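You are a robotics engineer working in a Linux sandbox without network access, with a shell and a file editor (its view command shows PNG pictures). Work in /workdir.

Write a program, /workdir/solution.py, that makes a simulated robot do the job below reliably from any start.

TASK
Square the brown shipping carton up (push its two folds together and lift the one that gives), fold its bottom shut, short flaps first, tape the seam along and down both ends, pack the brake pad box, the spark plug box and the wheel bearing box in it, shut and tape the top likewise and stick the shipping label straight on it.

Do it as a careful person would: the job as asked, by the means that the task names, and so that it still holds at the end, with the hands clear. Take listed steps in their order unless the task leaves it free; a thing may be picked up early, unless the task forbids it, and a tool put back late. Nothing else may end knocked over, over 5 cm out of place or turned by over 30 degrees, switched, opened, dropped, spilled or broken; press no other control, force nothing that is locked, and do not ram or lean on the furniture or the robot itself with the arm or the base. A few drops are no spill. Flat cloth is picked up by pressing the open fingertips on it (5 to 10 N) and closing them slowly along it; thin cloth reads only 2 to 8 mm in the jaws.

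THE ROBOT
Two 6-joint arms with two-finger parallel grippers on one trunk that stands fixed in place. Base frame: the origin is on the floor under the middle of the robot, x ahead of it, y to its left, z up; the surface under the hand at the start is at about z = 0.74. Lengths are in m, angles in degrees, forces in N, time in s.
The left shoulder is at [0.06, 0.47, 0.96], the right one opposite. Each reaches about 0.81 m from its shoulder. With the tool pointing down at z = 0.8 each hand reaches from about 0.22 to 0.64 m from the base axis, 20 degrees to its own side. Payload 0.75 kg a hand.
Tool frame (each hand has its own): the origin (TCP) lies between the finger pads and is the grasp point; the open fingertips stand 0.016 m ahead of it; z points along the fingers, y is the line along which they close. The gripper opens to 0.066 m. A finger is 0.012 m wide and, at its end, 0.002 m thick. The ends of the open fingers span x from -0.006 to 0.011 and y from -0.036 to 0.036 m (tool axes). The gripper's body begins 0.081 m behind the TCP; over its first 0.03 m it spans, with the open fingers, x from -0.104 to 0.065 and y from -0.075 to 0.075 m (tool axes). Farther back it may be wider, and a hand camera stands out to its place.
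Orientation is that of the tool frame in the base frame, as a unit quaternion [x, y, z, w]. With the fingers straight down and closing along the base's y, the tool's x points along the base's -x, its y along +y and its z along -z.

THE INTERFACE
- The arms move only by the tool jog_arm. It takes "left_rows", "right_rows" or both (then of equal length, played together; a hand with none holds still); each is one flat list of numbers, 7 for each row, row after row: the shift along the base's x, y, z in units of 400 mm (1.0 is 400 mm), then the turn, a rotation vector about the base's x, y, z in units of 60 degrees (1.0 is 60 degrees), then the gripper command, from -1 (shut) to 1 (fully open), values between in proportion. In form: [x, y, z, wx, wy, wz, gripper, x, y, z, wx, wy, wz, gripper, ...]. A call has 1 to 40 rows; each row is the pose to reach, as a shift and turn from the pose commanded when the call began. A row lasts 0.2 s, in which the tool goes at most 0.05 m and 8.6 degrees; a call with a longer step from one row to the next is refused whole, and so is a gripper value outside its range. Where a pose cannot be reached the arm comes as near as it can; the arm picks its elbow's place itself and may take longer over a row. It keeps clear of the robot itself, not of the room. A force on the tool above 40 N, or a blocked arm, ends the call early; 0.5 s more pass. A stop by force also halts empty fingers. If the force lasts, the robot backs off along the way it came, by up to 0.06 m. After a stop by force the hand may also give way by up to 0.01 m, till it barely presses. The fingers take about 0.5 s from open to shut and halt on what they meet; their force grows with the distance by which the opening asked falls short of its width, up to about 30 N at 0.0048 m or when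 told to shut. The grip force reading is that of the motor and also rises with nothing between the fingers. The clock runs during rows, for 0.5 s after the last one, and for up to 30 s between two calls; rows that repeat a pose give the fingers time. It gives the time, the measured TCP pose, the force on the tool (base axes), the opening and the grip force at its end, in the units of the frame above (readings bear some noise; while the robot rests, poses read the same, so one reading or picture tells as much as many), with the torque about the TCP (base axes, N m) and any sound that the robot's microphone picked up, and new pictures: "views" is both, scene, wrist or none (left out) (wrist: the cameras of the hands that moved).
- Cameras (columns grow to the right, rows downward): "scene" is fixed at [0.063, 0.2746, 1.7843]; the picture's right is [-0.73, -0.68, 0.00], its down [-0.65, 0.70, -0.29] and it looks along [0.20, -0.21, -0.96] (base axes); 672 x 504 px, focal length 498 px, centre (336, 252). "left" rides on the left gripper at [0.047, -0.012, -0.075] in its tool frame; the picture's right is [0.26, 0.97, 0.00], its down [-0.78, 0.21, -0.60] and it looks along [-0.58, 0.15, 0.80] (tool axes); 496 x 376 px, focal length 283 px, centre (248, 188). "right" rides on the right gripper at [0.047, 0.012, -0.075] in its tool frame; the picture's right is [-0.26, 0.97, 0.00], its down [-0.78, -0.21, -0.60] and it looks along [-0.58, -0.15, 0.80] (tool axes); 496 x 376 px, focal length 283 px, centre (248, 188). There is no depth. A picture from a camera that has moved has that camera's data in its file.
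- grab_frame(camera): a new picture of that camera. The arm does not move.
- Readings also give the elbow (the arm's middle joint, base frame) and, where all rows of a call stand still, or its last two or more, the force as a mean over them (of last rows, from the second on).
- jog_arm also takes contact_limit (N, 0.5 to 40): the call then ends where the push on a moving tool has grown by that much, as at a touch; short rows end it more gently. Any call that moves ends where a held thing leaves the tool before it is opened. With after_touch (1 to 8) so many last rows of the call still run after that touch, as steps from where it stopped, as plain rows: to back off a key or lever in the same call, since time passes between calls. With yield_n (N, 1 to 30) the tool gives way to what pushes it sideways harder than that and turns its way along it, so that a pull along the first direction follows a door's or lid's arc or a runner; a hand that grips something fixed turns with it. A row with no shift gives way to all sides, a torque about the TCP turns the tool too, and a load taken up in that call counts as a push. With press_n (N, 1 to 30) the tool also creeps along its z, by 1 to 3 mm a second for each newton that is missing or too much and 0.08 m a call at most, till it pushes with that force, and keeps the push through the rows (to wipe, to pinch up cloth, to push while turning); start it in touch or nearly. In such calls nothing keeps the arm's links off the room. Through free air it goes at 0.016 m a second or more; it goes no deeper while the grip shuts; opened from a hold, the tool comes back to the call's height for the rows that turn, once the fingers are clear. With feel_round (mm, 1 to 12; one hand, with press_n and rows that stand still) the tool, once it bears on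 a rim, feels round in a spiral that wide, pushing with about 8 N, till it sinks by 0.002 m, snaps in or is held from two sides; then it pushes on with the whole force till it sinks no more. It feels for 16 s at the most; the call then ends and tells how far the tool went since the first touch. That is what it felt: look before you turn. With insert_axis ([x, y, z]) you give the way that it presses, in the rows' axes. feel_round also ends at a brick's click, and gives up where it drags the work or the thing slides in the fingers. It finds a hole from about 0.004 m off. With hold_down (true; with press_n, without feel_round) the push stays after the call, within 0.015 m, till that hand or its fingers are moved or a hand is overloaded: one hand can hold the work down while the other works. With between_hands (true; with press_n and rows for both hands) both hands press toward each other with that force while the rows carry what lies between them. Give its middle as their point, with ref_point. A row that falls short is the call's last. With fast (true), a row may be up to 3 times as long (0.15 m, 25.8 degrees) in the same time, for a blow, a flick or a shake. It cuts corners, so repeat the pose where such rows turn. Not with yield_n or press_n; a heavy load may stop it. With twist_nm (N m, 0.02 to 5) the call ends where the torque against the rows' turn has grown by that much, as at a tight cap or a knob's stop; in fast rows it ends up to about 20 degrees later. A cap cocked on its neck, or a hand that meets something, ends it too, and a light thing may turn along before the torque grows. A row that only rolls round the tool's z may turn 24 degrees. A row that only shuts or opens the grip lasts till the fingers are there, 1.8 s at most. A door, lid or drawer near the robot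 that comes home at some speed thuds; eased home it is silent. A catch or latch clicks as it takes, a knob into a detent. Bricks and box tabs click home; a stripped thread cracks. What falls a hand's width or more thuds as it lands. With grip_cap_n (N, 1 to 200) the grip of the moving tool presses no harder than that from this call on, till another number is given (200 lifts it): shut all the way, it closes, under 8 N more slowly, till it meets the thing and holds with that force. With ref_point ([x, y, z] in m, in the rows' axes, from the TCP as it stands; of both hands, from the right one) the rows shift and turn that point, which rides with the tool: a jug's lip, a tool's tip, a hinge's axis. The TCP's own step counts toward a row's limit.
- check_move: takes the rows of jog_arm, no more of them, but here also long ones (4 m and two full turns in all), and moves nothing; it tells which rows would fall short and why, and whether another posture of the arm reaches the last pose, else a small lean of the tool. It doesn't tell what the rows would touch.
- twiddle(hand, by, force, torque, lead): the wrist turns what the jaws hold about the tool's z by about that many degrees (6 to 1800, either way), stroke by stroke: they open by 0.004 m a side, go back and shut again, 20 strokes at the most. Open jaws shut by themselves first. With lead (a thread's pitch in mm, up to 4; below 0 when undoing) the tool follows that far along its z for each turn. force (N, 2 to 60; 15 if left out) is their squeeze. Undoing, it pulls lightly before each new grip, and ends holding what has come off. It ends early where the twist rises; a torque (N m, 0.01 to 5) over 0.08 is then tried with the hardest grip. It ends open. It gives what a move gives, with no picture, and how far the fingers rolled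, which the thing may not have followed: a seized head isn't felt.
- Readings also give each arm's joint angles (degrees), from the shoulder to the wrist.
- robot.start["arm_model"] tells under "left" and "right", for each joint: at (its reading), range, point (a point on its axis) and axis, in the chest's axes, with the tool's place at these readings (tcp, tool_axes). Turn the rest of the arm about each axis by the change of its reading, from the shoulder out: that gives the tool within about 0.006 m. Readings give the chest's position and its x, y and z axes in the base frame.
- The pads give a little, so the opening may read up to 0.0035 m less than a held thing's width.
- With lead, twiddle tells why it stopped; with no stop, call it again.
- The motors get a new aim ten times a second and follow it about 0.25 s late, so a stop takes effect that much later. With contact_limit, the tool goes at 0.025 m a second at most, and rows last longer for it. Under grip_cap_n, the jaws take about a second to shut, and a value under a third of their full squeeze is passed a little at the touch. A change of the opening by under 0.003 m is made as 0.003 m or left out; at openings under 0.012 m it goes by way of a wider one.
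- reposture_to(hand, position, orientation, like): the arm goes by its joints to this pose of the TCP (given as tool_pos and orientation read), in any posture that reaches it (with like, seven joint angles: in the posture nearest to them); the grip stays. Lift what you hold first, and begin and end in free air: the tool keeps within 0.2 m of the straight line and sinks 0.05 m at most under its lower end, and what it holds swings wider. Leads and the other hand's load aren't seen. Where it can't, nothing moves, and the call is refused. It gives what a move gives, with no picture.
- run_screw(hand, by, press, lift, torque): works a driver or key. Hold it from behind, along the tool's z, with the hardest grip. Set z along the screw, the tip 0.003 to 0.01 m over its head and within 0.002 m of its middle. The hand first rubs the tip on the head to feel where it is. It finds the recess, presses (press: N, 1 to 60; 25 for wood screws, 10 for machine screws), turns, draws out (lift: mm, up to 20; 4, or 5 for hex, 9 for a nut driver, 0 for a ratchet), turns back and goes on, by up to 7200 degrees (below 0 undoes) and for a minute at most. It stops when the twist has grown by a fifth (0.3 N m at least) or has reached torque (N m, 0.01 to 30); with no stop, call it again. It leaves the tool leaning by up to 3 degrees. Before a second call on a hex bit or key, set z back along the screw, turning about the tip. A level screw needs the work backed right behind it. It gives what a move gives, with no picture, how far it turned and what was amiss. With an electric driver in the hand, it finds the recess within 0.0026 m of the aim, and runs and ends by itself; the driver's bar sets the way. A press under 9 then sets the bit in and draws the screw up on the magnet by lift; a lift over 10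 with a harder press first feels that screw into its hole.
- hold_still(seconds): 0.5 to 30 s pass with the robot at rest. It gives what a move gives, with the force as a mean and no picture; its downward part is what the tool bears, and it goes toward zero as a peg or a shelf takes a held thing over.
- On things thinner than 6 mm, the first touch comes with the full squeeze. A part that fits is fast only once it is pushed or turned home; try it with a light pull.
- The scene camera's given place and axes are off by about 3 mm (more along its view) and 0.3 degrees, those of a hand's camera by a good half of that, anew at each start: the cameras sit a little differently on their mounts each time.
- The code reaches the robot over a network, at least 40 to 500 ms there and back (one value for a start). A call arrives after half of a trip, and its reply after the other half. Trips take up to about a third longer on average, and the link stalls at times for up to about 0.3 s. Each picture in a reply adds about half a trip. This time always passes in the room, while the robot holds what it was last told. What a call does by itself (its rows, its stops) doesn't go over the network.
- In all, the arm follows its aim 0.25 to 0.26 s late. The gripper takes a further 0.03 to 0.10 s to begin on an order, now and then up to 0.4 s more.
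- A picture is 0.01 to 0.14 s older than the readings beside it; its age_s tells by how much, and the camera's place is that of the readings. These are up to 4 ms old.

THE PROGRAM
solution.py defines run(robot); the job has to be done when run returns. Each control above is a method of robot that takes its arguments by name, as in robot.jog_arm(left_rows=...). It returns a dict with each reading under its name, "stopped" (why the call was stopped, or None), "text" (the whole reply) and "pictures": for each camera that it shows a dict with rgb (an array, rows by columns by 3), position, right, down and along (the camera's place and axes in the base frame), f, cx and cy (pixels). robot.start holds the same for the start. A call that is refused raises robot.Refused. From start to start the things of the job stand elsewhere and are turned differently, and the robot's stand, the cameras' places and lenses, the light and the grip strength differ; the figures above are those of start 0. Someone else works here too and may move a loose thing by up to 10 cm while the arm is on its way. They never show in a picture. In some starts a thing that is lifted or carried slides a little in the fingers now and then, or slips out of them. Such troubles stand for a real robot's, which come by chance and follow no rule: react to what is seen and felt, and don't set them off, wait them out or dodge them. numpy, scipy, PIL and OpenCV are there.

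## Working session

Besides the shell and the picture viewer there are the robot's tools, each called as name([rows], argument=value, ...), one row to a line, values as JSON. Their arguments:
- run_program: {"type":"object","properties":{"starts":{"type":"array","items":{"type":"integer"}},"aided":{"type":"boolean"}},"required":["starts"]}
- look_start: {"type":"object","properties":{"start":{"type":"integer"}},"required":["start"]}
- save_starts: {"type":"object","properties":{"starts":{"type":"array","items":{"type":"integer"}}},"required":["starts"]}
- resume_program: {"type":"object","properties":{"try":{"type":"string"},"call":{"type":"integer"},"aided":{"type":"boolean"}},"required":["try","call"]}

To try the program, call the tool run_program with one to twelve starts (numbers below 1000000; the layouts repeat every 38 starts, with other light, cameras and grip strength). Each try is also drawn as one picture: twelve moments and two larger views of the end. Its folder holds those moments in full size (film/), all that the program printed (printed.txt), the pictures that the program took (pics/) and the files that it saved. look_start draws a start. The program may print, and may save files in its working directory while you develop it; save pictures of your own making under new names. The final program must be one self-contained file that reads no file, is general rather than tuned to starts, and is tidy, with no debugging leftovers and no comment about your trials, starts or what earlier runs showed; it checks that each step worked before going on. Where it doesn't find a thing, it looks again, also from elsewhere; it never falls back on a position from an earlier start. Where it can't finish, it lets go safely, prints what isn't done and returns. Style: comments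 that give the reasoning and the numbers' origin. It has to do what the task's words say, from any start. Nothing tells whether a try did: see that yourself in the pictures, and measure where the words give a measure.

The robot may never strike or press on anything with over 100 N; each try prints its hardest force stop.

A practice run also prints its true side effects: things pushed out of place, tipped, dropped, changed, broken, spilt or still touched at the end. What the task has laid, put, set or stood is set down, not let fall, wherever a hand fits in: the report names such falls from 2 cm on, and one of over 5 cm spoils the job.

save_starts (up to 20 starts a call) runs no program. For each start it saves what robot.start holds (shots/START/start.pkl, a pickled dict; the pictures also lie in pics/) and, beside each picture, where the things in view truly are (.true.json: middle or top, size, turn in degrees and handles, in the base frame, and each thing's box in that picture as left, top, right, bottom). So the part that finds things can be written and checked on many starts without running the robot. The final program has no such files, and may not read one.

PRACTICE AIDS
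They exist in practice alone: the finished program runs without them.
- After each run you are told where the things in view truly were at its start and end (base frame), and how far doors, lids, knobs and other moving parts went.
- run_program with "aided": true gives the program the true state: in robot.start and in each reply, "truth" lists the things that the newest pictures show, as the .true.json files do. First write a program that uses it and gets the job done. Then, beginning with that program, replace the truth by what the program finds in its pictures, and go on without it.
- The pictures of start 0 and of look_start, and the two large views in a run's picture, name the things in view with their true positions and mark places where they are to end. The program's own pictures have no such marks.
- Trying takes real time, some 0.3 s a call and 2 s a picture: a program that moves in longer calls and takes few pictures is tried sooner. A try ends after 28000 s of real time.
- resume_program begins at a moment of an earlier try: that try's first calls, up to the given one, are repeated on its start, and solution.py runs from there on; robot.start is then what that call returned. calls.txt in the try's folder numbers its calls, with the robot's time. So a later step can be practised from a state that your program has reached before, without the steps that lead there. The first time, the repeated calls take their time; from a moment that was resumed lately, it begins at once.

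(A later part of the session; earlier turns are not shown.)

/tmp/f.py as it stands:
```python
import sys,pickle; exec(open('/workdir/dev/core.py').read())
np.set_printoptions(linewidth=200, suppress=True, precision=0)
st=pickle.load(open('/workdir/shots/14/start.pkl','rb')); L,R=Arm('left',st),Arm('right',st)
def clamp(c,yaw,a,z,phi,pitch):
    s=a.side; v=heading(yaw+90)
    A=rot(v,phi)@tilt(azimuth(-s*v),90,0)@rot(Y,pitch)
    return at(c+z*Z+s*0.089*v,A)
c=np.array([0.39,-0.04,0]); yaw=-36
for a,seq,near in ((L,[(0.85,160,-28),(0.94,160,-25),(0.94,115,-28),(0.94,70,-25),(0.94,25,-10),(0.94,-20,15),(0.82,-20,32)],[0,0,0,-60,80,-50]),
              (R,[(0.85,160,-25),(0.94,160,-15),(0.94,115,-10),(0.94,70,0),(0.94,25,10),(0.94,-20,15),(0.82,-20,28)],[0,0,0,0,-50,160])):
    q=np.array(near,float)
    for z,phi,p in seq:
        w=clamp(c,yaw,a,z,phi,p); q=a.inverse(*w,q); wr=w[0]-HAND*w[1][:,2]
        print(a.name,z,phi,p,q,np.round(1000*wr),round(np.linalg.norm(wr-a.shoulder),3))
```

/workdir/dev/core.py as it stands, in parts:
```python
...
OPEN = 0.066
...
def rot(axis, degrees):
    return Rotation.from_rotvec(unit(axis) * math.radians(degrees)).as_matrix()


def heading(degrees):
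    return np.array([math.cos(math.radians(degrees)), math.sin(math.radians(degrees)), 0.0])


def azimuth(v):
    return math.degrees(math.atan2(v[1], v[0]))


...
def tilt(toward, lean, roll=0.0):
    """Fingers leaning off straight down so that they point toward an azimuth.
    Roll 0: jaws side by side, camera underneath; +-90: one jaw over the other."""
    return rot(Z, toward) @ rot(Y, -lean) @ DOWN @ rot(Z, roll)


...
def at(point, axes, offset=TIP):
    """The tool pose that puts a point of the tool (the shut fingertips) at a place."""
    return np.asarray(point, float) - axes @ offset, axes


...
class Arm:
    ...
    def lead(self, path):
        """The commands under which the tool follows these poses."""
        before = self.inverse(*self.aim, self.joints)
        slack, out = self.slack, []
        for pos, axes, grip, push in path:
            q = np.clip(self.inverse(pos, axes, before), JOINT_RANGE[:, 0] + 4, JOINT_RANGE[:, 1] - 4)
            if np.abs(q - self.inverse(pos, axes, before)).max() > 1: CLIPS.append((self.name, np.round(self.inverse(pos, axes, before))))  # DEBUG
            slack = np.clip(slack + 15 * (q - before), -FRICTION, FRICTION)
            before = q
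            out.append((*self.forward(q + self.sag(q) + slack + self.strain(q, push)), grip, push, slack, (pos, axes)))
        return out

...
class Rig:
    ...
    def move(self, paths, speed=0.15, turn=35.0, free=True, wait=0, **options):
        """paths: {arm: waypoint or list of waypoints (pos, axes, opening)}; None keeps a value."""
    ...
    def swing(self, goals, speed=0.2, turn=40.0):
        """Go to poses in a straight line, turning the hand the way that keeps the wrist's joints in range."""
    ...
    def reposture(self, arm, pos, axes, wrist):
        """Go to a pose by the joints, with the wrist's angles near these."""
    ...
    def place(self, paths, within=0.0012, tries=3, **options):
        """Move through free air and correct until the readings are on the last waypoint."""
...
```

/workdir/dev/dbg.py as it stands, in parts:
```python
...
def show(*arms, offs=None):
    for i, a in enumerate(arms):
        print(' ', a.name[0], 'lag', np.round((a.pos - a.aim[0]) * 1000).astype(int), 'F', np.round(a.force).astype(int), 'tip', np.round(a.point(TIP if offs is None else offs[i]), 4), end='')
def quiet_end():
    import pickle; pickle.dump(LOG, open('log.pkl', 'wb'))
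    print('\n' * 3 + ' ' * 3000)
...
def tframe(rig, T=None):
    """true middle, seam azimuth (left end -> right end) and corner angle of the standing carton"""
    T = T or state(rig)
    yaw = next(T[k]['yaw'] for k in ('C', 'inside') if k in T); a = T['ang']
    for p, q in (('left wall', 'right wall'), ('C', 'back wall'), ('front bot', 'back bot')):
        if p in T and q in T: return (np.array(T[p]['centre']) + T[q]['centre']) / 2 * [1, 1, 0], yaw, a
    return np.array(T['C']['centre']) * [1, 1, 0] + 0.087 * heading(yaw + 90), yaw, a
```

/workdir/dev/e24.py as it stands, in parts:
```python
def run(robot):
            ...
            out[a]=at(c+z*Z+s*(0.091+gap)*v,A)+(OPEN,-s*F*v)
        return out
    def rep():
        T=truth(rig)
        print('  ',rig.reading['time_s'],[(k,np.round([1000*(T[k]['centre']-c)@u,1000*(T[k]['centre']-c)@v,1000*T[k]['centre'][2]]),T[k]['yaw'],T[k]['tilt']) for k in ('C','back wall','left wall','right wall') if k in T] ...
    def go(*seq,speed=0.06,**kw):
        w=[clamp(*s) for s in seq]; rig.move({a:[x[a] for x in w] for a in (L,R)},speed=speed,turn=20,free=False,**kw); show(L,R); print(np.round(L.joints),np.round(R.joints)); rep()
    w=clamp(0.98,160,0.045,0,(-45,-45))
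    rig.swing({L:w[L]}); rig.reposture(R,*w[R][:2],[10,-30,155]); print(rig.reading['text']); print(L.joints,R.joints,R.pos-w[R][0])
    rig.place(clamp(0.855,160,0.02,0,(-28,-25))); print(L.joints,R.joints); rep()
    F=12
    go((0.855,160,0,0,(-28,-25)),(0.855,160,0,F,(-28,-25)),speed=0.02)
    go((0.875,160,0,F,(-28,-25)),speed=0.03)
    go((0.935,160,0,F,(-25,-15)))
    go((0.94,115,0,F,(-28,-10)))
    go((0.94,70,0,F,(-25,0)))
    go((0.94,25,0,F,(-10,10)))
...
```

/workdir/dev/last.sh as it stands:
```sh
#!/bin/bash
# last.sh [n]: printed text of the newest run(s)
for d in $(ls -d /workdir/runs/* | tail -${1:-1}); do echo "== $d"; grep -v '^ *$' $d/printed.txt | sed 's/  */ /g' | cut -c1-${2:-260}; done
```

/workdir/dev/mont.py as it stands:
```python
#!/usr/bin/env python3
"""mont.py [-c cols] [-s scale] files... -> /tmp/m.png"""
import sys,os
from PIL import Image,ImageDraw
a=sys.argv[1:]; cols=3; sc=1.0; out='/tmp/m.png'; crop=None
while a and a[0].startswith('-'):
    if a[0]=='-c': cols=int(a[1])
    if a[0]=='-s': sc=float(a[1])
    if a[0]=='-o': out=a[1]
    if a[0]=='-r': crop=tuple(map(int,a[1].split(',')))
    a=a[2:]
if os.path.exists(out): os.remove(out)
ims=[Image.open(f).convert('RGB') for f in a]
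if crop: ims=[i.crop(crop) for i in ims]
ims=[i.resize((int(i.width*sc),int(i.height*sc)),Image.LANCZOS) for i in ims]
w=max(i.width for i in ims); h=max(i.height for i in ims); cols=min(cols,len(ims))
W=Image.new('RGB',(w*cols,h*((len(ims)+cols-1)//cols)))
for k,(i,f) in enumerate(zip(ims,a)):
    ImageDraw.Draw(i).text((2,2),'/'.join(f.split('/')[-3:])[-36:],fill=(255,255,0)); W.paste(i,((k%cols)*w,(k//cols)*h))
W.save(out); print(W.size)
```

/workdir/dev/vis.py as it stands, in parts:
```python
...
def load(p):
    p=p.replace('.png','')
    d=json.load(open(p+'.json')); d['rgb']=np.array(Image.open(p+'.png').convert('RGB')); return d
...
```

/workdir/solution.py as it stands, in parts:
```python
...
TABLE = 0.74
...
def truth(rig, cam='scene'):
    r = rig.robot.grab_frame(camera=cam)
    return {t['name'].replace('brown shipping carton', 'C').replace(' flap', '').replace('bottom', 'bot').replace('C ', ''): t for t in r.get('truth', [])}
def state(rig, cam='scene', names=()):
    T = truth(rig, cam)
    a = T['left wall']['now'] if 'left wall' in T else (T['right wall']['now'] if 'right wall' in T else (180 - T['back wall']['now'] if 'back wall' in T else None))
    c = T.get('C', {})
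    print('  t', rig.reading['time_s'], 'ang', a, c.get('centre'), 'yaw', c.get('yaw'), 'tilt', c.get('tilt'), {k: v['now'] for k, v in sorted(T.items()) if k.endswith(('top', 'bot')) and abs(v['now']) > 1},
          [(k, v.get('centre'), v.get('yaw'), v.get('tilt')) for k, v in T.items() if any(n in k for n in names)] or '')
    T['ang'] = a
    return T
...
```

```bash
cd /workdir; sed -i "s/T\[k\]\['yaw'\],T\[k\]\['tilt'\]/T[k].get('yaw'),T[k].get('tilt')/; s/ print(rig.reading\['text'\]);//" dev/e24.py
cat > dev/tail.py <<'E'

_run = run
def run(robot):
    import traceback
    try: _run(robot)
    except Exception: print(traceback.format_exc()[-700:])
    quiet_end()
E
cat > dev/mk.sh <<'E'
#!/bin/bash
cd /workdir/dev; cat core.py dbg.py $(for f in "$@"; do echo $f.py; done) tail.py > ../solution.py; python -m py_compile ../solution.py
E
chmod +x dev/mk.sh; dev/mk.sh e24
```

```text
(no output)
```

resume_program(try="049_start14", call=238, aided=true)

```text
start 14: the program ran to its end; ended at 438 s after 30 calls; force stops 0; side effects: none; picture: runs/052_start14/film.png
truly, at the start (base frame, m): brown shipping carton middle [0.408, 0.105, 0.742], turned -90.0 degrees; brake pad box middle [0.298, 0.289, 0.755], turned -132.0 degrees; brown shipping carton inside top [0.363, 0.105, 0.828], turned -90.0 degrees; spark plug box middle [0.37, 0.435, 0.752], turned 118.0 degrees; wheel bearing box middle [0.273, -0.29, 0.752], turned -84.0 degrees; shipping label middle [0.493, 0.355, 0.815], turned -90.0 degrees; brown shipping carton back bottom flap middle [0.314, -0.065, 0.752], turned to 0.0 degrees (shut 90.0, open 0.0); label feeder middle [0.519, 0.355, 0.777], turned -90.0 degrees; brown shipping carton back wall middle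 [0.408, -0.065, 0.752], turned to 178.0 degrees (shut 90.0, open 0.0); brown shipping carton front bottom flap middle [0.314, 0.105, 0.742], turned to 0.0 degrees (shut 90.0, open 0.0); brown shipping carton left bottom flap middle [0.318, 0.14, 0.749], turned to 0.0 degrees (shut 90.0, open 0.0); brown shipping carton left wall middle [0.408, 0.14, 0.749], turned to 2.0 degrees (shut 90.0, open 0.0); brown shipping carton back top flap middle [0.502, -0.065, 0.752], turned to 0.0 degrees (shut 90.0, open 0.0); brown shipping carton front top flap middle [0.502, 0.105, 0.742], turned to 0.0 degrees (shut 90.0, open 0.0); brown shipping carton left top flap middle [0.498, 0.14, 0.749], turned to 0.0 degrees (shut 90.0, open 0.0); red tape gun middle [0.432, -0.331, 0.769], turned 10.0 degrees
truly, at the end (base frame, m): brown shipping carton middle [0.389, -0.199, 0.904], turned -91.0 degrees; brake pad box middle [0.298, 0.289, 0.755], turned -132.0 degrees; brown shipping carton inside top [0.476, -0.189, 0.945], turned -91.0 degrees; spark plug box middle [0.37, 0.435, 0.752], turned 118.0 degrees; wheel bearing box middle [0.273, -0.29, 0.752], turned -84.0 degrees; shipping label middle [0.493, 0.355, 0.815], turned -90.0 degrees; brown shipping carton front bottom flap middle [0.433, -0.186, 0.952], turned to 90.2 degrees (shut 90.0, open 0.0); brown shipping carton left bottom flap middle [0.477, -0.116, 0.927], turned to 90.0 degrees (shut 90.0, open 0.0); brown shipping carton right bottom flap middle [0.476, -0.267, 0.97], turned to 90.0 degrees (shut 90.0, open 0.0); brown shipping carton front top flap middle [0.387, -0.225, 0.813], turned to -0.6 degrees (shut 90.0, open 0.0); brown shipping carton back bottom flap middle [0.52, -0.195, 0.952], turned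 to 90.2 degrees (shut 90.0, open 0.0); brown shipping carton left wall middle [0.478, -0.088, 0.87], turned to 87.7 degrees (shut 90.0, open 0.0); brown shipping carton right wall middle [0.473, -0.322, 0.937], turned to 87.7 degrees (shut 90.0, open 0.0); brown shipping carton back wall middle [0.562, -0.21, 0.904], turned to 92.3 degrees (shut 90.0, open 0.0); brown shipping carton left top flap middle [0.477, -0.113, 0.784], turned to 1.2 degrees (shut 90.0, open 0.0); red tape gun middle [0.433, -0.318, 0.769], turned 11.0 degrees
truly, parts that move: brown shipping carton back bottom flap turns from 90 (shut) to 0 (open) degrees: 0 at the start, 0 to 90.3 on the way, 90.2 at the end; brown shipping carton back wall turns from 90 (shut) to 0 (open) degrees: 178 at the start, 92.3 to 178 on the way, 92.3 at the end; brown shipping carton front bottom flap turns from 90 (shut) to 0 (open) degrees: 0 at the start, 0 to 90.2 on the way, 90.2 at the end; brown shipping carton left bottom flap turns from 90 (shut) to 0 (open) degrees: 0 at the start, 0 to 90.1 on the way, 90 at the end; brown shipping carton left wall turns from 90 (shut) to 0 (open) degrees: 2 at the start, 2 to 87.7 on the way, 87.7 at the end; brown shipping carton back top flap turns from 90 (shut) to 0 (open) degrees: 0 at the start, 0 to 1 on the way, 1 at the end; brown shipping carton front top flap turns from 90 (shut) to 0 (open) degrees: 0 at the start, -0.6 to 2.2 on the way, -0.6 at the end; brown shipping carton left top flap turns from 90 (shut) to 0 (open) degrees: 0 at the start, 0 to 1.2 on the way, 1.2 at the end
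```

```bash
cd /workdir; dev/last.sh 1 330
```

```text
== /workdir/runs/052_start14
 t 391.4 ang 87.7 [0.341, -0.106, 0.876] yaw -37.0 tilt 90 {'back bot': 90.3, 'front bot': 90.2, 'front top': 2.2, 'left bot': 90.1, 'right bot': 90.0} 
[-27.6328 37.2266 59.3489 -48.4784 78.4769 -63.4994] [ 62.3177 -11.2223 130.2747 126.9698 -26.633 42.0182] [ 0.0007 -0.0024 -0.0039]
[-26.7103 54.9773 61.3863 -66.5483 78.8971 -43.5917] [ 58.5146 18.3117 144.0374 17.7702 -49.7628 151.9933]
 406.7 [('C', array([ -3., -88., 876.]), -37.0, 90), ('back wall', array([ 3., 86., 876.]), None, None), ('left wall', array([-122., -0., 876.]), None, None), ('right wall', array([122., 0., 876.]), None, None)]
 l lag [ 2 3 -8] F [14 9 -3] tip [0.4532 0.0377 0.8475] r lag [ 2 0 -1] F [-10 -12 4] tip [ 0.3435 -0.1112 0.8541][-28. 55. 64. -67. 76. -43.] [ 58. 20. 140. 17. -47. 151.]
 409.6 [('C', array([ 1., -80., 877.]), -35.0, 90), ('back wall', array([ 1., 94., 876.]), None, None), ('left wall', array([-121., 3., 877.]), None, None), ('right wall', array([123., 12., 877.]), None, None)]
 l lag [ 2 3 -7] F [12 9 -3] tip [0.453 0.0375 0.8678] r lag [ 2 0 -2] F [-5 -9 -6] tip [ 0.3436 -0.1111 0.8728][-28. 53. 63. -67. 77. -45.] [ 58. 16. 140. 19. -43. 150.]
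 411.3 [('C', array([ 1., -80., 876.]), -35.0, 90), ('back wall', array([ 2., 93., 876.]), None, None), ('left wall', array([-121., 3., 876.]), None, None), ('right wall', array([123., 10., 876.]), None, None)]
 l lag [ -1 1 -10] F [ 9 10 -4] tip [0.4502 0.0358 0.9244] r lag [-2 2 -2] F [-7 -6 -4] tip [ 0.34 -0.1083 0.933 ][-28. 49. 60. -67. 82. -51.] [ 56. 8. 142. 10. -46. 154.]
 413.6 [('C', array([ 1., -85., 890.]), -37.0, 93), ('back wall', array([ 8., 87., 881.]), None, None), ('left wall', array([-117., 1., 885.]), None, None), ('right wall', array([126., 1., 886.]), None, None)]
 l lag [-2 -4 0] F [15 6 0] tip [0.4496 0.0309 0.9396] r lag [-8 8 1] F [-7 -7 4] tip [ 0.3337 -0.1026 0.9415][-28. 41. 83. -90. 70. 10.] [ 60. 15. 143. 16. -65. 109.]
 416.9 [('C', array([ 3., -89., 876.]), -46.0, 90), ('back wall', array([ 36., 81., 876.]), None, None), ('left wall', array([-100., 14., 876.]), None, None), ('right wall', array([140., -24., 876.]), None, None)]
 l lag [-3 -4 5] F [ 3 12 5] tip [0.4487 0.0302 0.945 ] r lag [-3 5 1] F [-8 -9 5] tip [ 0.3385 -0.1056 0.9414][ -28. 50. 80. -106. 85. 61.] [ 52. 19. 144. -2. -73. 71.]
 420.3 [('C', array([ 35., -87., 876.]), -44.0, 90), ('back wall', array([ 62., 84., 876.]), None, None), ('left wall', array([-73., 14., 876.]), None, None), ('right wall', array([169., -16., 876.]), None, None)]
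 l lag [-5 -6 0] F [-2 14 3] tip [0.4457 0.0283 0.9399] r lag [ 2 -2 -4] F [ -8 -10 -6] tip [ 0.3435 -0.1124 0.9364][-28. 65. 50. -96. 99. 89.] [ 47. 11. 143. -12. -56. 31.]
 423.7 [('C', array([ 68., -89., 897.]), -41.0, 91), ('back wall', array([ 88., 83., 896.]), None, None), ('left wall', array([-41., 7., 873.]), None, None), ('right wall', array([198., -12., 920.]), None, None)]
 l lag [-3 -3 -7] F [18 2 -2] tip [0.4485 0.0317 0.9285] r lag [ 1 0 -3] F [ -8 -11 -2] tip [ 0.3423 -0.1102 0.9322][-28. 56. 53. -75. 90. 129.] [ 55. 9. 142. 10. -47. -25.]
 427.2 [('C', array([ 71., -90., 937.]), -43.0, 92), ('back wall', array([100., 82., 933.]), None, None), ('left wall', array([-16., 8., 869.]), None, None), ('right wall', array([ 187., -15., 1001.]), None, None)]
 l lag [-42 -36 2] F [2 0 2] tip [ 0.4076 -0.0007 0.8371] r lag [4 9 9] F [-1 -3 3] tip [ 0.346 -0.1019 0.8451][-35. 54. 64. -66. 73. 137.] [ 59. 23. 137. 19. -47. -29.]
 430.0 [('C', array([ 91., -133., 904.]), -91.0, 91), ('back wall', array([236., -38., 904.]), None, None), ('left wall', array([ 95., 9., 870.]), None, None)]
 l lag [-42 -36 0] F [-7 5 3] tip [ 0.4078 -0.0013 0.8086] r lag [ 5 10 10] F [-1 -3 3] tip [ 0.3467 -0.1 0.8188][-35. 57. 64. -66. 72. 139.] [ 59. 29. 136. 18. -52. -27.]
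 432.3 [('C', array([ 91., -133., 904.]), -91.0, 91), ('back wall', array([236., -38., 904.]), None, None), ('left wall', array([ 95., 9., 870.]), None, None)]
 l lag [ 1 0 -1] F [-9 4 3] tip [0.4706 0.0589 0.8115] r lag [ 0 0 -2] F [ 2 2 -4] tip [ 0.3236 -0.1348 0.8101][-26. 58. 62. -64. 75. 139.] [ 59. 27. 144. 18. -55. -26.]
 435.3 [('C', array([ 91., -133., 904.]), -91.0, 91), ('left wall', array([ 95., 9., 870.]), None, None)]
 t 437.7 ang 87.7 [0.389, -0.199, 0.904] yaw -91.0 tilt 91 {'back bot': 90.2, 'front bot': 90.2, 'left bot': 90.0, 'left top': 1.2, 'right bot': 90.0} 
 437.7 [('C', array([ 91., -133., 904.]), -91.0, 91), ('back wall', array([236., -38., 904.]), None, None), ('left wall', array([ 95., 9., 870.]), None, None), ('right wall', array([ 232., -181., 937.]), None, None)]
```

```bash
cd /workdir; cat > dev/e25.py <<'E'
def run(robot):
    rig=Rig(robot); L,R=rig.arms
    c,yaw,a=tframe(rig); v=heading(yaw+90); u=heading(yaw)
    def clamp(z,gap,F,pitch,w=OPEN,phi=0):
        out={}
        for a,s in ((L,1),(R,-1)):
            A=rot(v,phi)@tilt(azimuth(-s*v),90,0)@rot(Y,pitch[s<0])
            out[a]=at(c+z*Z+s*(0.091+gap)*v,A)+(w,-s*F*v)
        return out
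    def rep():
        r=robot.grab_frame(camera='scene'); T={t['name'][22:] or 'C':t for t in r['truth']}
        print([round(1000*T[k]['centre'][2]-876) if k in T else None for k in ('C','back wall','left wall','right wall')],end=' ')
    def go(*seq,speed=0.06,**kw):
        w=[clamp(*s) for s in seq]; rig.move({a:[x[a] for x in w] for a in (L,R)},speed=speed,turn=20,free=False,**kw)
    w=clamp(0.98,0.045,0,(40,30))
    rig.swing({L:w[L]}); rig.reposture(R,*w[R][:2],[0,-30,0]); print(L.joints,R.joints)
    for p,w,F in (((12,0),OPEN,8),((28,25),OPEN,8),((12,0),0,8),((28,25),0,8),((12,0),OPEN,4),((12,0),OPEN,16)):
        c,yaw,a=tframe(rig); v=heading(yaw+90); u=heading(yaw)
        rig.place(clamp(0.87,0.02,0,p,w)); print(p,w,F,np.round(c,3),yaw,np.round(L.joints),np.round(R.joints))
        go((0.87,0,0,p,w),(0.87,0,F,p,w),speed=0.03); show(L,R); print()
        go((0.91,0,F,p,w)); show(L,R); print()
        for i in range(3):
            rep(); robot.hold_still(seconds=0.5)
        print(); go((0.87,0,F,p,w)); go((0.87,0,0,p,w),(0.87,0.02,0,p,w))
E
dev/mk.sh e25
```

```text
(no output)
```

resume_program(try="049_start14", call=238, aided=true)

```text
start 14: the program ran to its end; ended at 509 s after 92 calls; force stops 0; side effects: none; picture: runs/053_start14/film.png
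truly, at the start (base frame, m): brown shipping carton middle [0.408, 0.105, 0.742], turned -90.0 degrees; brake pad box middle [0.298, 0.289, 0.755], turned -132.0 degrees; brown shipping carton inside top [0.363, 0.105, 0.828], turned -90.0 degrees; spark plug box middle [0.37, 0.435, 0.752], turned 118.0 degrees; wheel bearing box middle [0.273, -0.29, 0.752], turned -84.0 degrees; shipping label middle [0.493, 0.355, 0.815], turned -90.0 degrees; brown shipping carton back bottom flap middle [0.314, -0.065, 0.752], turned to 0.0 degrees (shut 90.0, open 0.0); label feeder middle [0.519, 0.355, 0.777], turned -90.0 degrees; brown shipping carton back wall middle [0.408, -0.065, 0.752], turned to 178.0 degrees (shut 90.0, open 0.0); brown shipping carton front bottom flap middle [0.314, 0.105, 0.742], turned to 0.0 degrees (shut 90.0, open 0.0); brown shipping carton left bottom flap middle [0.318, 0.14, 0.749], turned to 0.0 degrees (shut 90.0, open 0.0); brown shipping carton left wall middle [0.408, 0.14, 0.749], turned to 2.0 degrees (shut 90.0, open 0.0); brown shipping carton back top flap middle [0.502, -0.065, 0.752], turned to 0.0 degrees (shut 90.0, open 0.0); brown shipping carton front top flap middle [0.502, 0.105, 0.742], turned to 0.0 degrees (shut 90.0, open 0.0); brown shipping carton left top flap middle [0.498, 0.14, 0.749], turned to 0.0 degrees (shut 90.0, open 0.0); red tape gun middle [0.432, -0.331, 0.769], turned 10.0 degrees
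truly, at the end (base frame, m): brown shipping carton middle [0.363, -0.08, 0.876], turned -38.0 degrees; brake pad box middle [0.298, 0.289, 0.755], turned -132.0 degrees; brown shipping carton inside top [0.417, -0.012, 0.921], turned -38.0 degrees; spark plug box middle [0.37, 0.435, 0.752], turned 118.0 degrees; shipping label middle [0.493, 0.355, 0.815], turned -90.0 degrees; brown shipping carton front top flap middle [0.363, -0.08, 0.783], turned to -0.2 degrees (shut 90.0, open 0.0); brown shipping carton front bottom flap middle [0.39, -0.046, 0.927], turned to 90.1 degrees (shut 90.0, open 0.0); brown shipping carton back bottom flap middle [0.449, 0.018, 0.927], turned to 90.2 degrees (shut 90.0, open 0.0); brown shipping carton left bottom flap middle [0.356, 0.033, 0.923], turned to 89.9 degrees (shut 90.0, open 0.0); brown shipping carton left wall middle [0.323, 0.061, 0.876], turned to 87.7 degrees (shut 90.0, open 0.0); brown shipping carton right bottom flap middle [0.482, -0.061, 0.923], turned to 89.9 degrees (shut 90.0, open 0.0); brown shipping carton back wall middle [0.475, 0.052, 0.876], turned to 92.3 degrees (shut 90.0, open 0.0); brown shipping carton left top flap middle [0.323, 0.061, 0.787], turned to -0.0 degrees (shut 90.0, open 0.0); brown shipping carton back top flap middle [0.475, 0.052, 0.783], turned to 0.7 degrees (shut 90.0, open 0.0); red tape gun middle [0.433, -0.318, 0.769], turned 11.0 degrees; leaflet middle [0.762, 0.02, 0.873], turned -90.0 degrees
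truly, parts that move: brown shipping carton back bottom flap turns from 90 (shut) to 0 (open) degrees: 0 at the start, 0 to 90.3 on the way, 90.2 at the end; brown shipping carton back wall turns from 90 (shut) to 0 (open) degrees: 178 at the start, 92.3 to 178 on the way, 92.3 at the end; brown shipping carton front bottom flap turns from 90 (shut) to 0 (open) degrees: 0 at the start, 0 to 90.2 on the way, 90.1 at the end; brown shipping carton left bottom flap turns from 90 (shut) to 0 (open) degrees: 0 at the start, 0 to 90.1 on the way, 89.9 at the end; brown shipping carton left wall turns from 90 (shut) to 0 (open) degrees: 2 at the start, 2 to 87.7 on the way, 87.7 at the end; brown shipping carton back top flap turns from 90 (shut) to 0 (open) degrees: 0 at the start, 0 to 0.7 on the way, 0.7 at the end; brown shipping carton front top flap turns from 90 (shut) to 0 (open) degrees: 0 at the start, -0.2 to 2.2 on the way, -0.2 at the end; brown shipping carton left top flap turns from 90 (shut) to 0 (open) degrees: 0 at the start, 0 to 0 on the way, -0 at the end
```

```bash
cd /workdir; dev/last.sh 1 330
```

```text
== /workdir/runs/053_start14
 t 391.4 ang 87.7 [0.341, -0.106, 0.876] yaw -37.0 tilt 90 {'back bot': 90.3, 'front bot': 90.2, 'front top': 2.2, 'left bot': 90.1, 'right bot': 90.0} 
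[-27.1718 55.7237 25.9983 -50.5973 102.2993 90.267 ] [ 50.5152 -14.136 141.0485 -17.2457 -6.3635 15.7177]
 t 398.5 ang 87.7 [0.341, -0.106, 0.876] yaw -37.0 tilt 90 {'back bot': 90.3, 'front bot': 90.2, 'front top': 2.2, 'left bot': 90.1, 'right bot': 90.0} 
CLIP 1 ('left', array([-25., 69., 39., -75., 97., 111.]))
CLIP 2 ('left', array([-25., 69., 39., -75., 97., 111.]))
CLIP 2 ('left', array([-25., 69., 39., -75., 97., 111.]))
CLIP 1 ('left', array([-25., 69., 39., -75., 97., 111.]))
(12, 0) 0.066 8 [ 0.396 -0.038 0. ] -37.0 [-25. 66. 39. -75. 97. 110.] [ 51. 36. 145. -2. -91. 0.]
CLIP 7 ('left', array([-27., 68., 42., -75., 95., 111.]))
 l lag [-2 -4 20] F [ 3 8 -1] tip [0.4491 0.0302 0.8902] r lag [ 1 -1 0] F [-7 -7 -4] tip [ 0.3425 -0.1115 0.8704]
 l lag [-2 -4 1] F [15 2 -2] tip [0.4493 0.0308 0.9108] r lag [-1 -2 -7] F [-4 -5 -9] tip [ 0.3404 -0.1123 0.9028]
[-61, 23, 29, 27] [-61, 23, 29, 27] [-61, 23, 29, 27] 
CLIP 1 ('left', array([-27., 68., 42., -75., 95., 111.]))
CLIP 5 ('left', array([-27., 68., 42., -75., 95., 111.]))
 t 415.3 ang 87.7 [0.346, -0.105, 0.876] yaw -36.0 tilt 90 {'back bot': 90.3, 'front bot': 90.2, 'left bot': 90.0, 'right bot': 90.0} 
CLIP 1 ('left', array([-26., 67., 41., -71., 95., 110.]))
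(28, 25) 0.066 8 [ 0.399 -0.036 0. ] -36.0 [-27. 61. 45. -61. 90. 108.] [ 49. 13. 144. -6. -42. 3.]
 l lag [-2 -2 -1] F [14 2 -3] tip [0.4512 0.0355 0.8692] r lag [1 0 1] F [-6 -9 3] tip [ 0.3467 -0.11 0.8705]
 l lag [-1 -3 1] F [ 7 4 -3] tip [0.4515 0.0339 0.9105] r lag [-1 0 0] F [-5 -7 -4] tip [ 0.3451 -0.1102 0.91 ]
[-61, 1, 1, 1] [-61, 1, 1, 1] [-61, 1, 1, 1] 
 t 430.3 ang 87.7 [0.348, -0.104, 0.876] yaw -36.0 tilt 90 {'back bot': 90.2, 'front bot': 90.2, 'left bot': 90.0, 'right bot': 90.0} 
CLIP 1 ('left', array([-25., 69., 41., -75., 96., 111.]))
CLIP 1 ('left', array([-25., 69., 41., -75., 96., 111.]))
CLIP 1 ('left', array([-25., 69., 41., -75., 96., 111.]))
CLIP 1 ('left', array([-25., 69., 41., -75., 96., 111.]))
(12, 0) 0 8 [ 0.401 -0.036 0. ] -36.0 [-25. 66. 42. -75. 96. 111.] [ 49. 35. 144. -5. -89. -0.]
CLIP 5 ('left', array([-27., 67., 43., -75., 94., 112.]))
 l lag [-1 -4 14] F [16 2 -3] tip [0.4536 0.0337 0.8842] r lag [-1 2 1] F [ -6 -10 4] tip [ 0.3473 -0.1071 0.8708]
 l lag [-2 -4 1] F [16 1 -3] tip [0.4525 0.0341 0.9107] r lag [-4 2 -3] F [-2 -3 -8] tip [ 0.3437 -0.1065 0.9066]
[-61, 27, 30, 33] [-61, 27, 30, 33] [-61, 27, 30, 33] 
CLIP 1 ('left', array([-27., 67., 43., -75., 94., 112.]))
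CLIP 5 ('left', array([-27., 67., 43., -75., 94., 112.]))
 t 445.9 ang 87.7 [0.347, -0.099, 0.876] yaw -38.0 tilt 90 {'back bot': 90.2, 'front bot': 90.2, 'left bot': 89.9, 'right bot': 89.9} 
CLIP 1 ('left', array([-25., 68., 40., -71., 96., 110.]))
(28, 25) 0 8 [ 0.403 -0.033 0. ] -38.0 [-27. 66. 35. -60. 95. 105.] [ 52. 14. 143. -0. -41. 0.]
 l lag [-2 -1 -5] F [18 -1 -4] tip [0.4577 0.0374 0.865 ] r lag [1 1 1] F [-6 -9 3] tip [ 0.3485 -0.1038 0.8707]
 l lag [-2 -2 -5] F [ 5 6 -3] tip [0.4578 0.0371 0.9049] r lag [0 2 0] F [-5 -5 -5] tip [ 0.3472 -0.1031 0.9103]
[-61, 0, 0, 0] [-61, 0, 0, 0] [-61, 0, 0, 0] 
 t 461.4 ang 87.7 [0.347, -0.096, 0.876] yaw -40.0 tilt 90 {'back bot': 90.2, 'front bot': 90.1, 'left bot': 89.9, 'right bot': 89.9} 
CLIP 4 ('left', array([-25., 80., 15., -72., 102., 99.]))
CLIP 4 ('left', array([-25., 80., 12., -76., 104., 98.]))
CLIP 4 ('left', array([-25., 80., 12., -76., 104., 98.]))
CLIP 4 ('left', array([-25., 80., 12., -76., 104., 98.]))
(12, 0) 0.066 4 [ 0.406 -0.032 0. ] -40.0 [-25. 64. 16. -76. 103. 101.] [ 54. 36. 143. 5. -88. 0.]
CLIP 15 ('left', array([-26., 73., 24., -75., 101., 104.]))
 l lag [-12 -16 146] F [-2 0 -1] tip [0.4529 0.0225 1.0157] r lag [2 3 4] F [-2 -2 1] tip [ 0.3491 -0.0978 0.8739]
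CLIP 4 ('left', array([-27., 76., 20., -76., 102., 99.]))
 l lag [-15 -14 81] F [ 8 -4 -2] tip [0.4491 0.0247 0.9906] r lag [2 2 4] F [ 1 2 -5] tip [ 0.3492 -0.0991 0.9141]
[-61, 0, 0, 0] [-61, 0, 0, 0] [-61, 0, 0, 0] 
CLIP 4 ('left', array([-27., 79., 18., -76., 102., 100.]))
CLIP 4 ('left', array([-26., 83., 12., -77., 103., 97.]))
 t 485.1 ang 87.7 [0.353, -0.089, 0.876] yaw -40.0 tilt 90 {'back bot': 90.2, 'front bot': 90.1, 'left bot': 89.9, 'right bot': 89.9} 
CLIP 1 ('left', array([-24., 83., 12., -76., 105., 98.]))
CLIP 4 ('left', array([-24., 80., 12., -76., 105., 98.]))
CLIP 4 ('left', array([-24., 80., 12., -76., 105., 98.]))
CLIP 4 ('left', array([-24., 80., 12., -76., 105., 98.]))
REMARK 492.0 ['left hand out of reach, approached as far as the arm can: row 5 (row 5: the arm is stretched; short by 0.01 m and 1.0 degrees)']
(12, 0) 0.066 16 [ 0.411 -0.024 0. ] -40.0 [-24. 66. 13. -76. 105. 98.] [ 54. 36. 141. 4. -87. -0.]
CLIP 21 ('left', array([-26., 76., 20., -76., 102., 102.]))
 l lag [-61 -54 170] F [ 8 -4 0] tip [ 0.4083 -0.0077 1.0389] r lag [6 6 8] F [-1 -3 -1] tip [ 0.359 -0.0877 0.8785]
CLIP 4 ('left', array([-26., 78., 16., -77., 103., 97.]))
 l lag [-64 -51 122] F [ 6 -3 1] tip [ 0.4045 -0.0046 1.0311] r lag [ 7 6 10] F [ 2 2 -5] tip [ 0.3598 -0.0885 0.9208]
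[-61, 0, 0, 0] [-61, 0, 0, 0] [-61, 0, 0, 0] 
CLIP 4 ('left', array([-26., 82., 12., -77., 103., 96.]))
CLIP 8 ('left', array([-26., 83., 12., -77., 103., 97.]))
```

```bash
cd /workdir
cat > dev/e26.py <<'E'
def run(robot):
    rig=Rig(robot); L,R=rig.arms
    c,yaw,a=tframe(rig); c1=np.array([0.38,-0.025,0]); y1=-30
    def clamp(g,yaw,phi,gap,F):
        out={}; v=heading(yaw+90)
        for a,s in ((L,1),(R,-1)):
            pitch=np.interp(phi,[-18,20,72,162],[10,0,-8,-10] if s>0 else [10,5,0,-6])
            A=rot(v,phi)@tilt(azimuth(-s*v),90,0)@rot(Y,pitch)
            out[a]=at(g+s*(0.089+gap)*v,A)+(OPEN,-s*F*v)
        return out
    def rep():
        T=truth(rig); u=heading(y1); v=heading(y1+90)
        print('  ',rig.reading['time_s'],[(k,np.round([1000*(T[k]['centre']-c1)@u,1000*(T[k]['centre']-c1)@v,1000*T[k]['centre'][2]]),T[k].get('yaw'),T[k].get('tilt')) for k in ('inside','back wall','left wall','right wall') if k in T])
    def go(*seq,speed=0.06,**kw):
        w=[clamp(*s) for s in seq]; rig.move({a:[x[a] for x in w] for a in (L,R)},speed=speed,turn=25,free=False,**kw); show(L,R); print(np.round(L.joints),np.round(R.joints)); rep()
    def quarter(g0,y0,g1,y1,phi,F=9):
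        rig.place(clamp(g0,y0,phi,0.02,0))
        go((g0,y0,phi,0,0),(g0,y0,phi,0,F),speed=0.03)
        h0,h1=g0[2]-TABLE,g1[2]-TABLE; seq=[]
        for f in np.linspace(0,1,7):
            g=g0+f*(g1-g0); g[2]=TABLE+h0*math.cos(f*math.pi/2)+h1*math.sin(f*math.pi/2)+0.022
            seq.append((g,y0+f*(y1-y0),phi-90*f,0,F))
        go(*seq[:4]); go(*seq[4:])
        go((g1-0.003*Z,y1,phi-90,0,F),speed=0.025)
        go((g1-0.003*Z,y1,phi-90,0,0),(g1,y1,phi-90,0.02,0),speed=0.03)
    u=heading(yaw); u1=heading(y1); g0=c+0.015*u+(TABLE+0.145)*Z
    w=clamp(g0+0.07*Z,yaw,162,0.03,0)
    rig.swing({L:w[L]}); rig.reposture(R,*w[R][:2],[10,-50,155]); print(L.joints,R.joints)
    quarter(g0,yaw,c1-0.045*u1+(TABLE+0.139)*Z,y1,162)
    quarter(c1+0.014*u1+(TABLE+0.139)*Z,y1,c1-0.015*u1+(TABLE+0.105)*Z,y1,72)
    v=heading(y1+90)
    rig.move({L:(L.pos+0.02*v+0.16*Z-0.05*u,),R:(R.pos-0.02*v+0.16*Z,)}); state(rig); rep()
E
dev/mk.sh e26
```

```text
(no output)
```

resume_program(try="049_start14", call=238, aided=true)

```text
start 14: the program ran to its end; ended at 411 s after 9 calls; force stops 0; side effects: sp carton is still touched; sp carton back is still touched; picture: runs/054_start14/film.png
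truly, at the start (base frame, m): brown shipping carton middle [0.408, 0.105, 0.742], turned -90.0 degrees; brake pad box middle [0.298, 0.289, 0.755], turned -132.0 degrees; brown shipping carton inside top [0.363, 0.105, 0.828], turned -90.0 degrees; spark plug box middle [0.37, 0.435, 0.752], turned 118.0 degrees; wheel bearing box middle [0.273, -0.29, 0.752], turned -84.0 degrees; shipping label middle [0.493, 0.355, 0.815], turned -90.0 degrees; brown shipping carton back bottom flap middle [0.314, -0.065, 0.752], turned to 0.0 degrees (shut 90.0, open 0.0); label feeder middle [0.519, 0.355, 0.777], turned -90.0 degrees; brown shipping carton back wall middle [0.408, -0.065, 0.752], turned to 178.0 degrees (shut 90.0, open 0.0); brown shipping carton front bottom flap middle [0.314, 0.105, 0.742], turned to 0.0 degrees (shut 90.0, open 0.0); brown shipping carton left bottom flap middle [0.318, 0.14, 0.749], turned to 0.0 degrees (shut 90.0, open 0.0); brown shipping carton left wall middle [0.408, 0.14, 0.749], turned to 2.0 degrees (shut 90.0, open 0.0); brown shipping carton back top flap middle [0.502, -0.065, 0.752], turned to 0.0 degrees (shut 90.0, open 0.0); brown shipping carton front top flap middle [0.502, 0.105, 0.742], turned to 0.0 degrees (shut 90.0, open 0.0); brown shipping carton left top flap middle [0.498, 0.14, 0.749], turned to 0.0 degrees (shut 90.0, open 0.0); red tape gun middle [0.432, -0.331, 0.769], turned 10.0 degrees
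truly, at the end (base frame, m): brown shipping carton middle [0.347, -0.102, 0.876], turned -36.0 degrees; brake pad box middle [0.298, 0.289, 0.755], turned -132.0 degrees; brown shipping carton inside top [0.397, -0.031, 0.921], turned -36.0 degrees; spark plug box middle [0.37, 0.435, 0.752], turned 118.0 degrees; wheel bearing box middle [0.273, -0.29, 0.752], turned -84.0 degrees; shipping label middle [0.493, 0.355, 0.815], turned -90.0 degrees; brown shipping carton back wall middle [0.453, 0.036, 0.876], turned to 92.3 degrees (shut 90.0, open 0.0); brown shipping carton back bottom flap middle [0.428, 0.001, 0.927], turned to 90.3 degrees (shut 90.0, open 0.0); brown shipping carton front bottom flap middle [0.372, -0.066, 0.927], turned to 90.2 degrees (shut 90.0, open 0.0); brown shipping carton front top flap middle [0.347, -0.101, 0.783], turned to 0.4 degrees (shut 90.0, open 0.0); brown shipping carton right bottom flap middle [0.465, -0.078, 0.923], turned to 90.0 degrees (shut 90.0, open 0.0); brown shipping carton left bottom flap middle [0.335, 0.012, 0.923], turned to 90.0 degrees (shut 90.0, open 0.0); brown shipping carton back top flap middle [0.453, 0.035, 0.783], turned to 1.0 degrees (shut 90.0, open 0.0); brown shipping carton left wall middle [0.301, 0.038, 0.876], turned to 87.7 degrees (shut 90.0, open 0.0); brown shipping carton left top flap middle [0.301, 0.038, 0.787], turned to -0.0 degrees (shut 90.0, open 0.0); red tape gun middle [0.433, -0.318, 0.769], turned 11.0 degrees
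truly, parts that move: brown shipping carton back bottom flap turns from 90 (shut) to 0 (open) degrees: 0 at the start, 0 to 90.3 on the way, 90.3 at the end; brown shipping carton back wall turns from 90 (shut) to 0 (open) degrees: 178 at the start, 92.3 to 178 on the way, 92.3 at the end; brown shipping carton front bottom flap turns from 90 (shut) to 0 (open) degrees: 0 at the start, 0 to 90.2 on the way, 90.2 at the end; brown shipping carton left bottom flap turns from 90 (shut) to 0 (open) degrees: 0 at the start, 0 to 90.1 on the way, 90 at the end; brown shipping carton left wall turns from 90 (shut) to 0 (open) degrees: 2 at the start, 2 to 87.7 on the way, 87.7 at the end; brown shipping carton back top flap turns from 90 (shut) to 0 (open) degrees: 0 at the start, 0 to 1 on the way, 1 at the end; brown shipping carton front top flap turns from 90 (shut) to 0 (open) degrees: 0 at the start, 0 to 2.2 on the way, 0.4 at the end; brown shipping carton left top flap turns from 90 (shut) to 0 (open) degrees: 0 at the start, 0 to 0 on the way, -0 at the end
```

```bash
cd /workdir; dev/last.sh 1 330;  python dev/mont.py -c 4 -s 0.6 -r 150,0,600,400 $(ls -d runs/* | tail -1)/film/*.png
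```

```text
== /workdir/runs/054_start14
 t 391.4 ang 87.7 [0.341, -0.106, 0.876] yaw -37.0 tilt 90 {'back bot': 90.3, 'front bot': 90.2, 'front top': 2.2, 'left bot': 90.1, 'right bot': 90.0} 
[-24.399 62.7794 36.5042 -78.6976 97.7245 -60.166 ] [ 48.2808 6.1448 149.1683 -3.1648 -60.3967 162.9194]
CLIP 2 ('left', array([-25., 70., 37., -78., 95., -54.]))
CLIP 2 ('left', array([-25., 70., 37., -78., 95., -54.]))
CLIP 2 ('left', array([-25., 70., 37., -78., 95., -54.]))
CLIP 2 ('left', array([-25., 70., 37., -78., 95., -54.]))
CLIP 8 ('left', array([-27., 69., 40., -79., 93., -53.]))
 l lag [ 3 0 25] F [17 4 2] tip [0.4651 0.0242 0.9102] r lag [1 0 0] F [ -8 -12 2] tip [ 0.3561 -0.1184 0.8851][-27. 66. 40. -79. 93. -53.] [ 49. 27. 142. -1. -73. 162.]
s in seq]; rig.move({a:[x[a] for x in w] for a in (L,R)},speed=speed,turn=25,free=False,**kw); show(L,R); print(np.round(L.joints),np.round(R.joints)); rep()
 ~~~^^
 File "solution.py", line 333, in rep
 print(' ',rig.reading['time_s'],[(k,np.round([1000*(T[k]['centre']-c1)@u,1000*(T[k]['centre']-c1)@v,1000*T[k]['centre'][2]]),T[k].get('yaw'),T[k].get('tilt')) for k in ('inside','back wall','left wall','right wall') if k in T])
 ~~~~^^^^^^^^^^
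KeyError: 'centre'
(1080, 720)
```

```bash
cd /workdir; sed -i "s/JOINT_RANGE\[:, 0\] + 4, JOINT_RANGE\[:, 1\] - 4)/JOINT_RANGE[:, 0] + 1, JOINT_RANGE[:, 1] - 1)/" dev/core.py
sed -i "s/for k in ('inside','back wall','left wall','right wall') if k in T/for k in ('back wall','left wall','right wall','back bot','front bot') if k in T/; s/\[10,0,-8,-10\]/[10,0,-8,-13]/" dev/e26.py; dev/mk.sh e26; python -c "
import pickle; st=pickle.load(open('shots/14/start.pkl','rb')); print([(j['range']) for j in st['arm_model']['left']['joints']] if 'joints' in st['arm_model']['left'] else st['arm_model']['left'])"
```

```text
{'at': [7.37, 1.24, 0.0, 87.54, 0.08, 92.44, 7.39], 'range': [[-175.0, 175.0], [-104.0, 70.0], [0.0, 0.0], [2.0, 178.0], [-175.0, 175.0], [-105.0, 126.0], [-175.0, 175.0]], 'point': [[0.06, 0.47, -0.048], [0.06, 0.47, 0.0], [0.06, 0.47, 0.0], [0.1255, 0.4615, 0.2986], [0.3238, 0.4359, 0.3029], [0.4229, 0.4231, 0.305], [0.4207, 0.4232, 0.2003]], 'axis': [[0.0, 0.0, -1.0], [0.1283, 0.9917, 0.0], [0.0, 0.0, 0.0], [0.1283, 0.9917, 0.0], [-0.9915, 0.1282, -0.0213], [0.1283, 0.9917, -0.0014], [0.0214, -0.0014, 0.9998]], 'slides': [False, False, False, False, False, False, False], 'tcp': [0.4187, 0.4233, 0.1053], 'tool_axes': [[-0.9998, -0.0012, 0.0206], [-0.0012, 1.0, 0.0014], [-0.0206, 0.0014, -0.9998]]}
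```

resume_program(try="049_start14", call=238, aided=true)

```text
start 14: the program ran to its end; ended at 442 s after 34 calls; force stops 0; side effects: none; picture: runs/055_start14/film.png
truly, at the start (base frame, m): brown shipping carton middle [0.408, 0.105, 0.742], turned -90.0 degrees; brake pad box middle [0.298, 0.289, 0.755], turned -132.0 degrees; brown shipping carton inside top [0.363, 0.105, 0.828], turned -90.0 degrees; spark plug box middle [0.37, 0.435, 0.752], turned 118.0 degrees; wheel bearing box middle [0.273, -0.29, 0.752], turned -84.0 degrees; shipping label middle [0.493, 0.355, 0.815], turned -90.0 degrees; brown shipping carton back bottom flap middle [0.314, -0.065, 0.752], turned to 0.0 degrees (shut 90.0, open 0.0); label feeder middle [0.519, 0.355, 0.777], turned -90.0 degrees; brown shipping carton back wall middle [0.408, -0.065, 0.752], turned to 178.0 degrees (shut 90.0, open 0.0); brown shipping carton front bottom flap middle [0.314, 0.105, 0.742], turned to 0.0 degrees (shut 90.0, open 0.0); brown shipping carton left bottom flap middle [0.318, 0.14, 0.749], turned to 0.0 degrees (shut 90.0, open 0.0); brown shipping carton left wall middle [0.408, 0.14, 0.749], turned to 2.0 degrees (shut 90.0, open 0.0); brown shipping carton back top flap middle [0.502, -0.065, 0.752], turned to 0.0 degrees (shut 90.0, open 0.0); brown shipping carton front top flap middle [0.502, 0.105, 0.742], turned to 0.0 degrees (shut 90.0, open 0.0); brown shipping carton left top flap middle [0.498, 0.14, 0.749], turned to 0.0 degrees (shut 90.0, open 0.0); red tape gun middle [0.432, -0.331, 0.769], turned 10.0 degrees
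truly, at the end (base frame, m): brown shipping carton middle [0.346, -0.098, 0.792], turned 146.0 degrees; brake pad box middle [0.298, 0.289, 0.755], turned -132.0 degrees; brown shipping carton inside top [0.394, -0.026, 0.748], turned 146.0 degrees; spark plug box middle [0.37, 0.435, 0.752], turned 118.0 degrees; wheel bearing box middle [0.273, -0.29, 0.752], turned -84.0 degrees; shipping label middle [0.493, 0.355, 0.815], turned -90.0 degrees; brown shipping carton front top flap middle [0.346, -0.097, 0.886], turned to 1.4 degrees (shut 90.0, open 0.0); brown shipping carton back top flap middle [0.438, 0.049, 0.886], turned to 0.6 degrees (shut 90.0, open 0.0); brown shipping carton right top flap middle [0.291, 0.044, 0.882], turned to 0.0 degrees (shut 90.0, open 0.0); brown shipping carton left top flap middle [0.492, -0.092, 0.882], turned to 1.0 degrees (shut 90.0, open 0.0); brown shipping carton back wall middle [0.438, 0.049, 0.792], turned to 92.2 degrees (shut 90.0, open 0.0); brown shipping carton right wall middle [0.291, 0.045, 0.792], turned to 87.8 degrees (shut 90.0, open 0.0); brown shipping carton front bottom flap middle [0.37, -0.062, 0.742], turned to 90.2 degrees (shut 90.0, open 0.0); brown shipping carton left wall middle [0.493, -0.092, 0.792], turned to 87.8 degrees (shut 90.0, open 0.0); brown shipping carton back bottom flap middle [0.414, 0.014, 0.742], turned to 90.2 degrees (shut 90.0, open 0.0); brown shipping carton right bottom flap middle [0.328, 0.021, 0.746], turned to 90.0 degrees (shut 90.0, open 0.0)
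truly, parts that move: brown shipping carton back bottom flap turns from 90 (shut) to 0 (open) degrees: 0 at the start, 0 to 90.3 on the way, 90.2 at the end; brown shipping carton back wall turns from 90 (shut) to 0 (open) degrees: 178 at the start, 92.2 to 178 on the way, 92.2 at the end; brown shipping carton front bottom flap turns from 90 (shut) to 0 (open) degrees: 0 at the start, 0 to 90.2 on the way, 90.2 at the end; brown shipping carton left bottom flap turns from 90 (shut) to 0 (open) degrees: 0 at the start, 0 to 90.1 on the way, 90 at the end; brown shipping carton left wall turns from 90 (shut) to 0 (open) degrees: 2 at the start, 2 to 87.8 on the way, 87.8 at the end; brown shipping carton back top flap turns from 90 (shut) to 0 (open) degrees: 0 at the start, 0 to 0.7 on the way, 0.6 at the end; brown shipping carton front top flap turns from 90 (shut) to 0 (open) degrees: 0 at the start, 0 to 6.7 on the way, 1.4 at the end; brown shipping carton left top flap turns from 90 (shut) to 0 (open) degrees: 0 at the start, 0 to 1 on the way, 1 at the end
```

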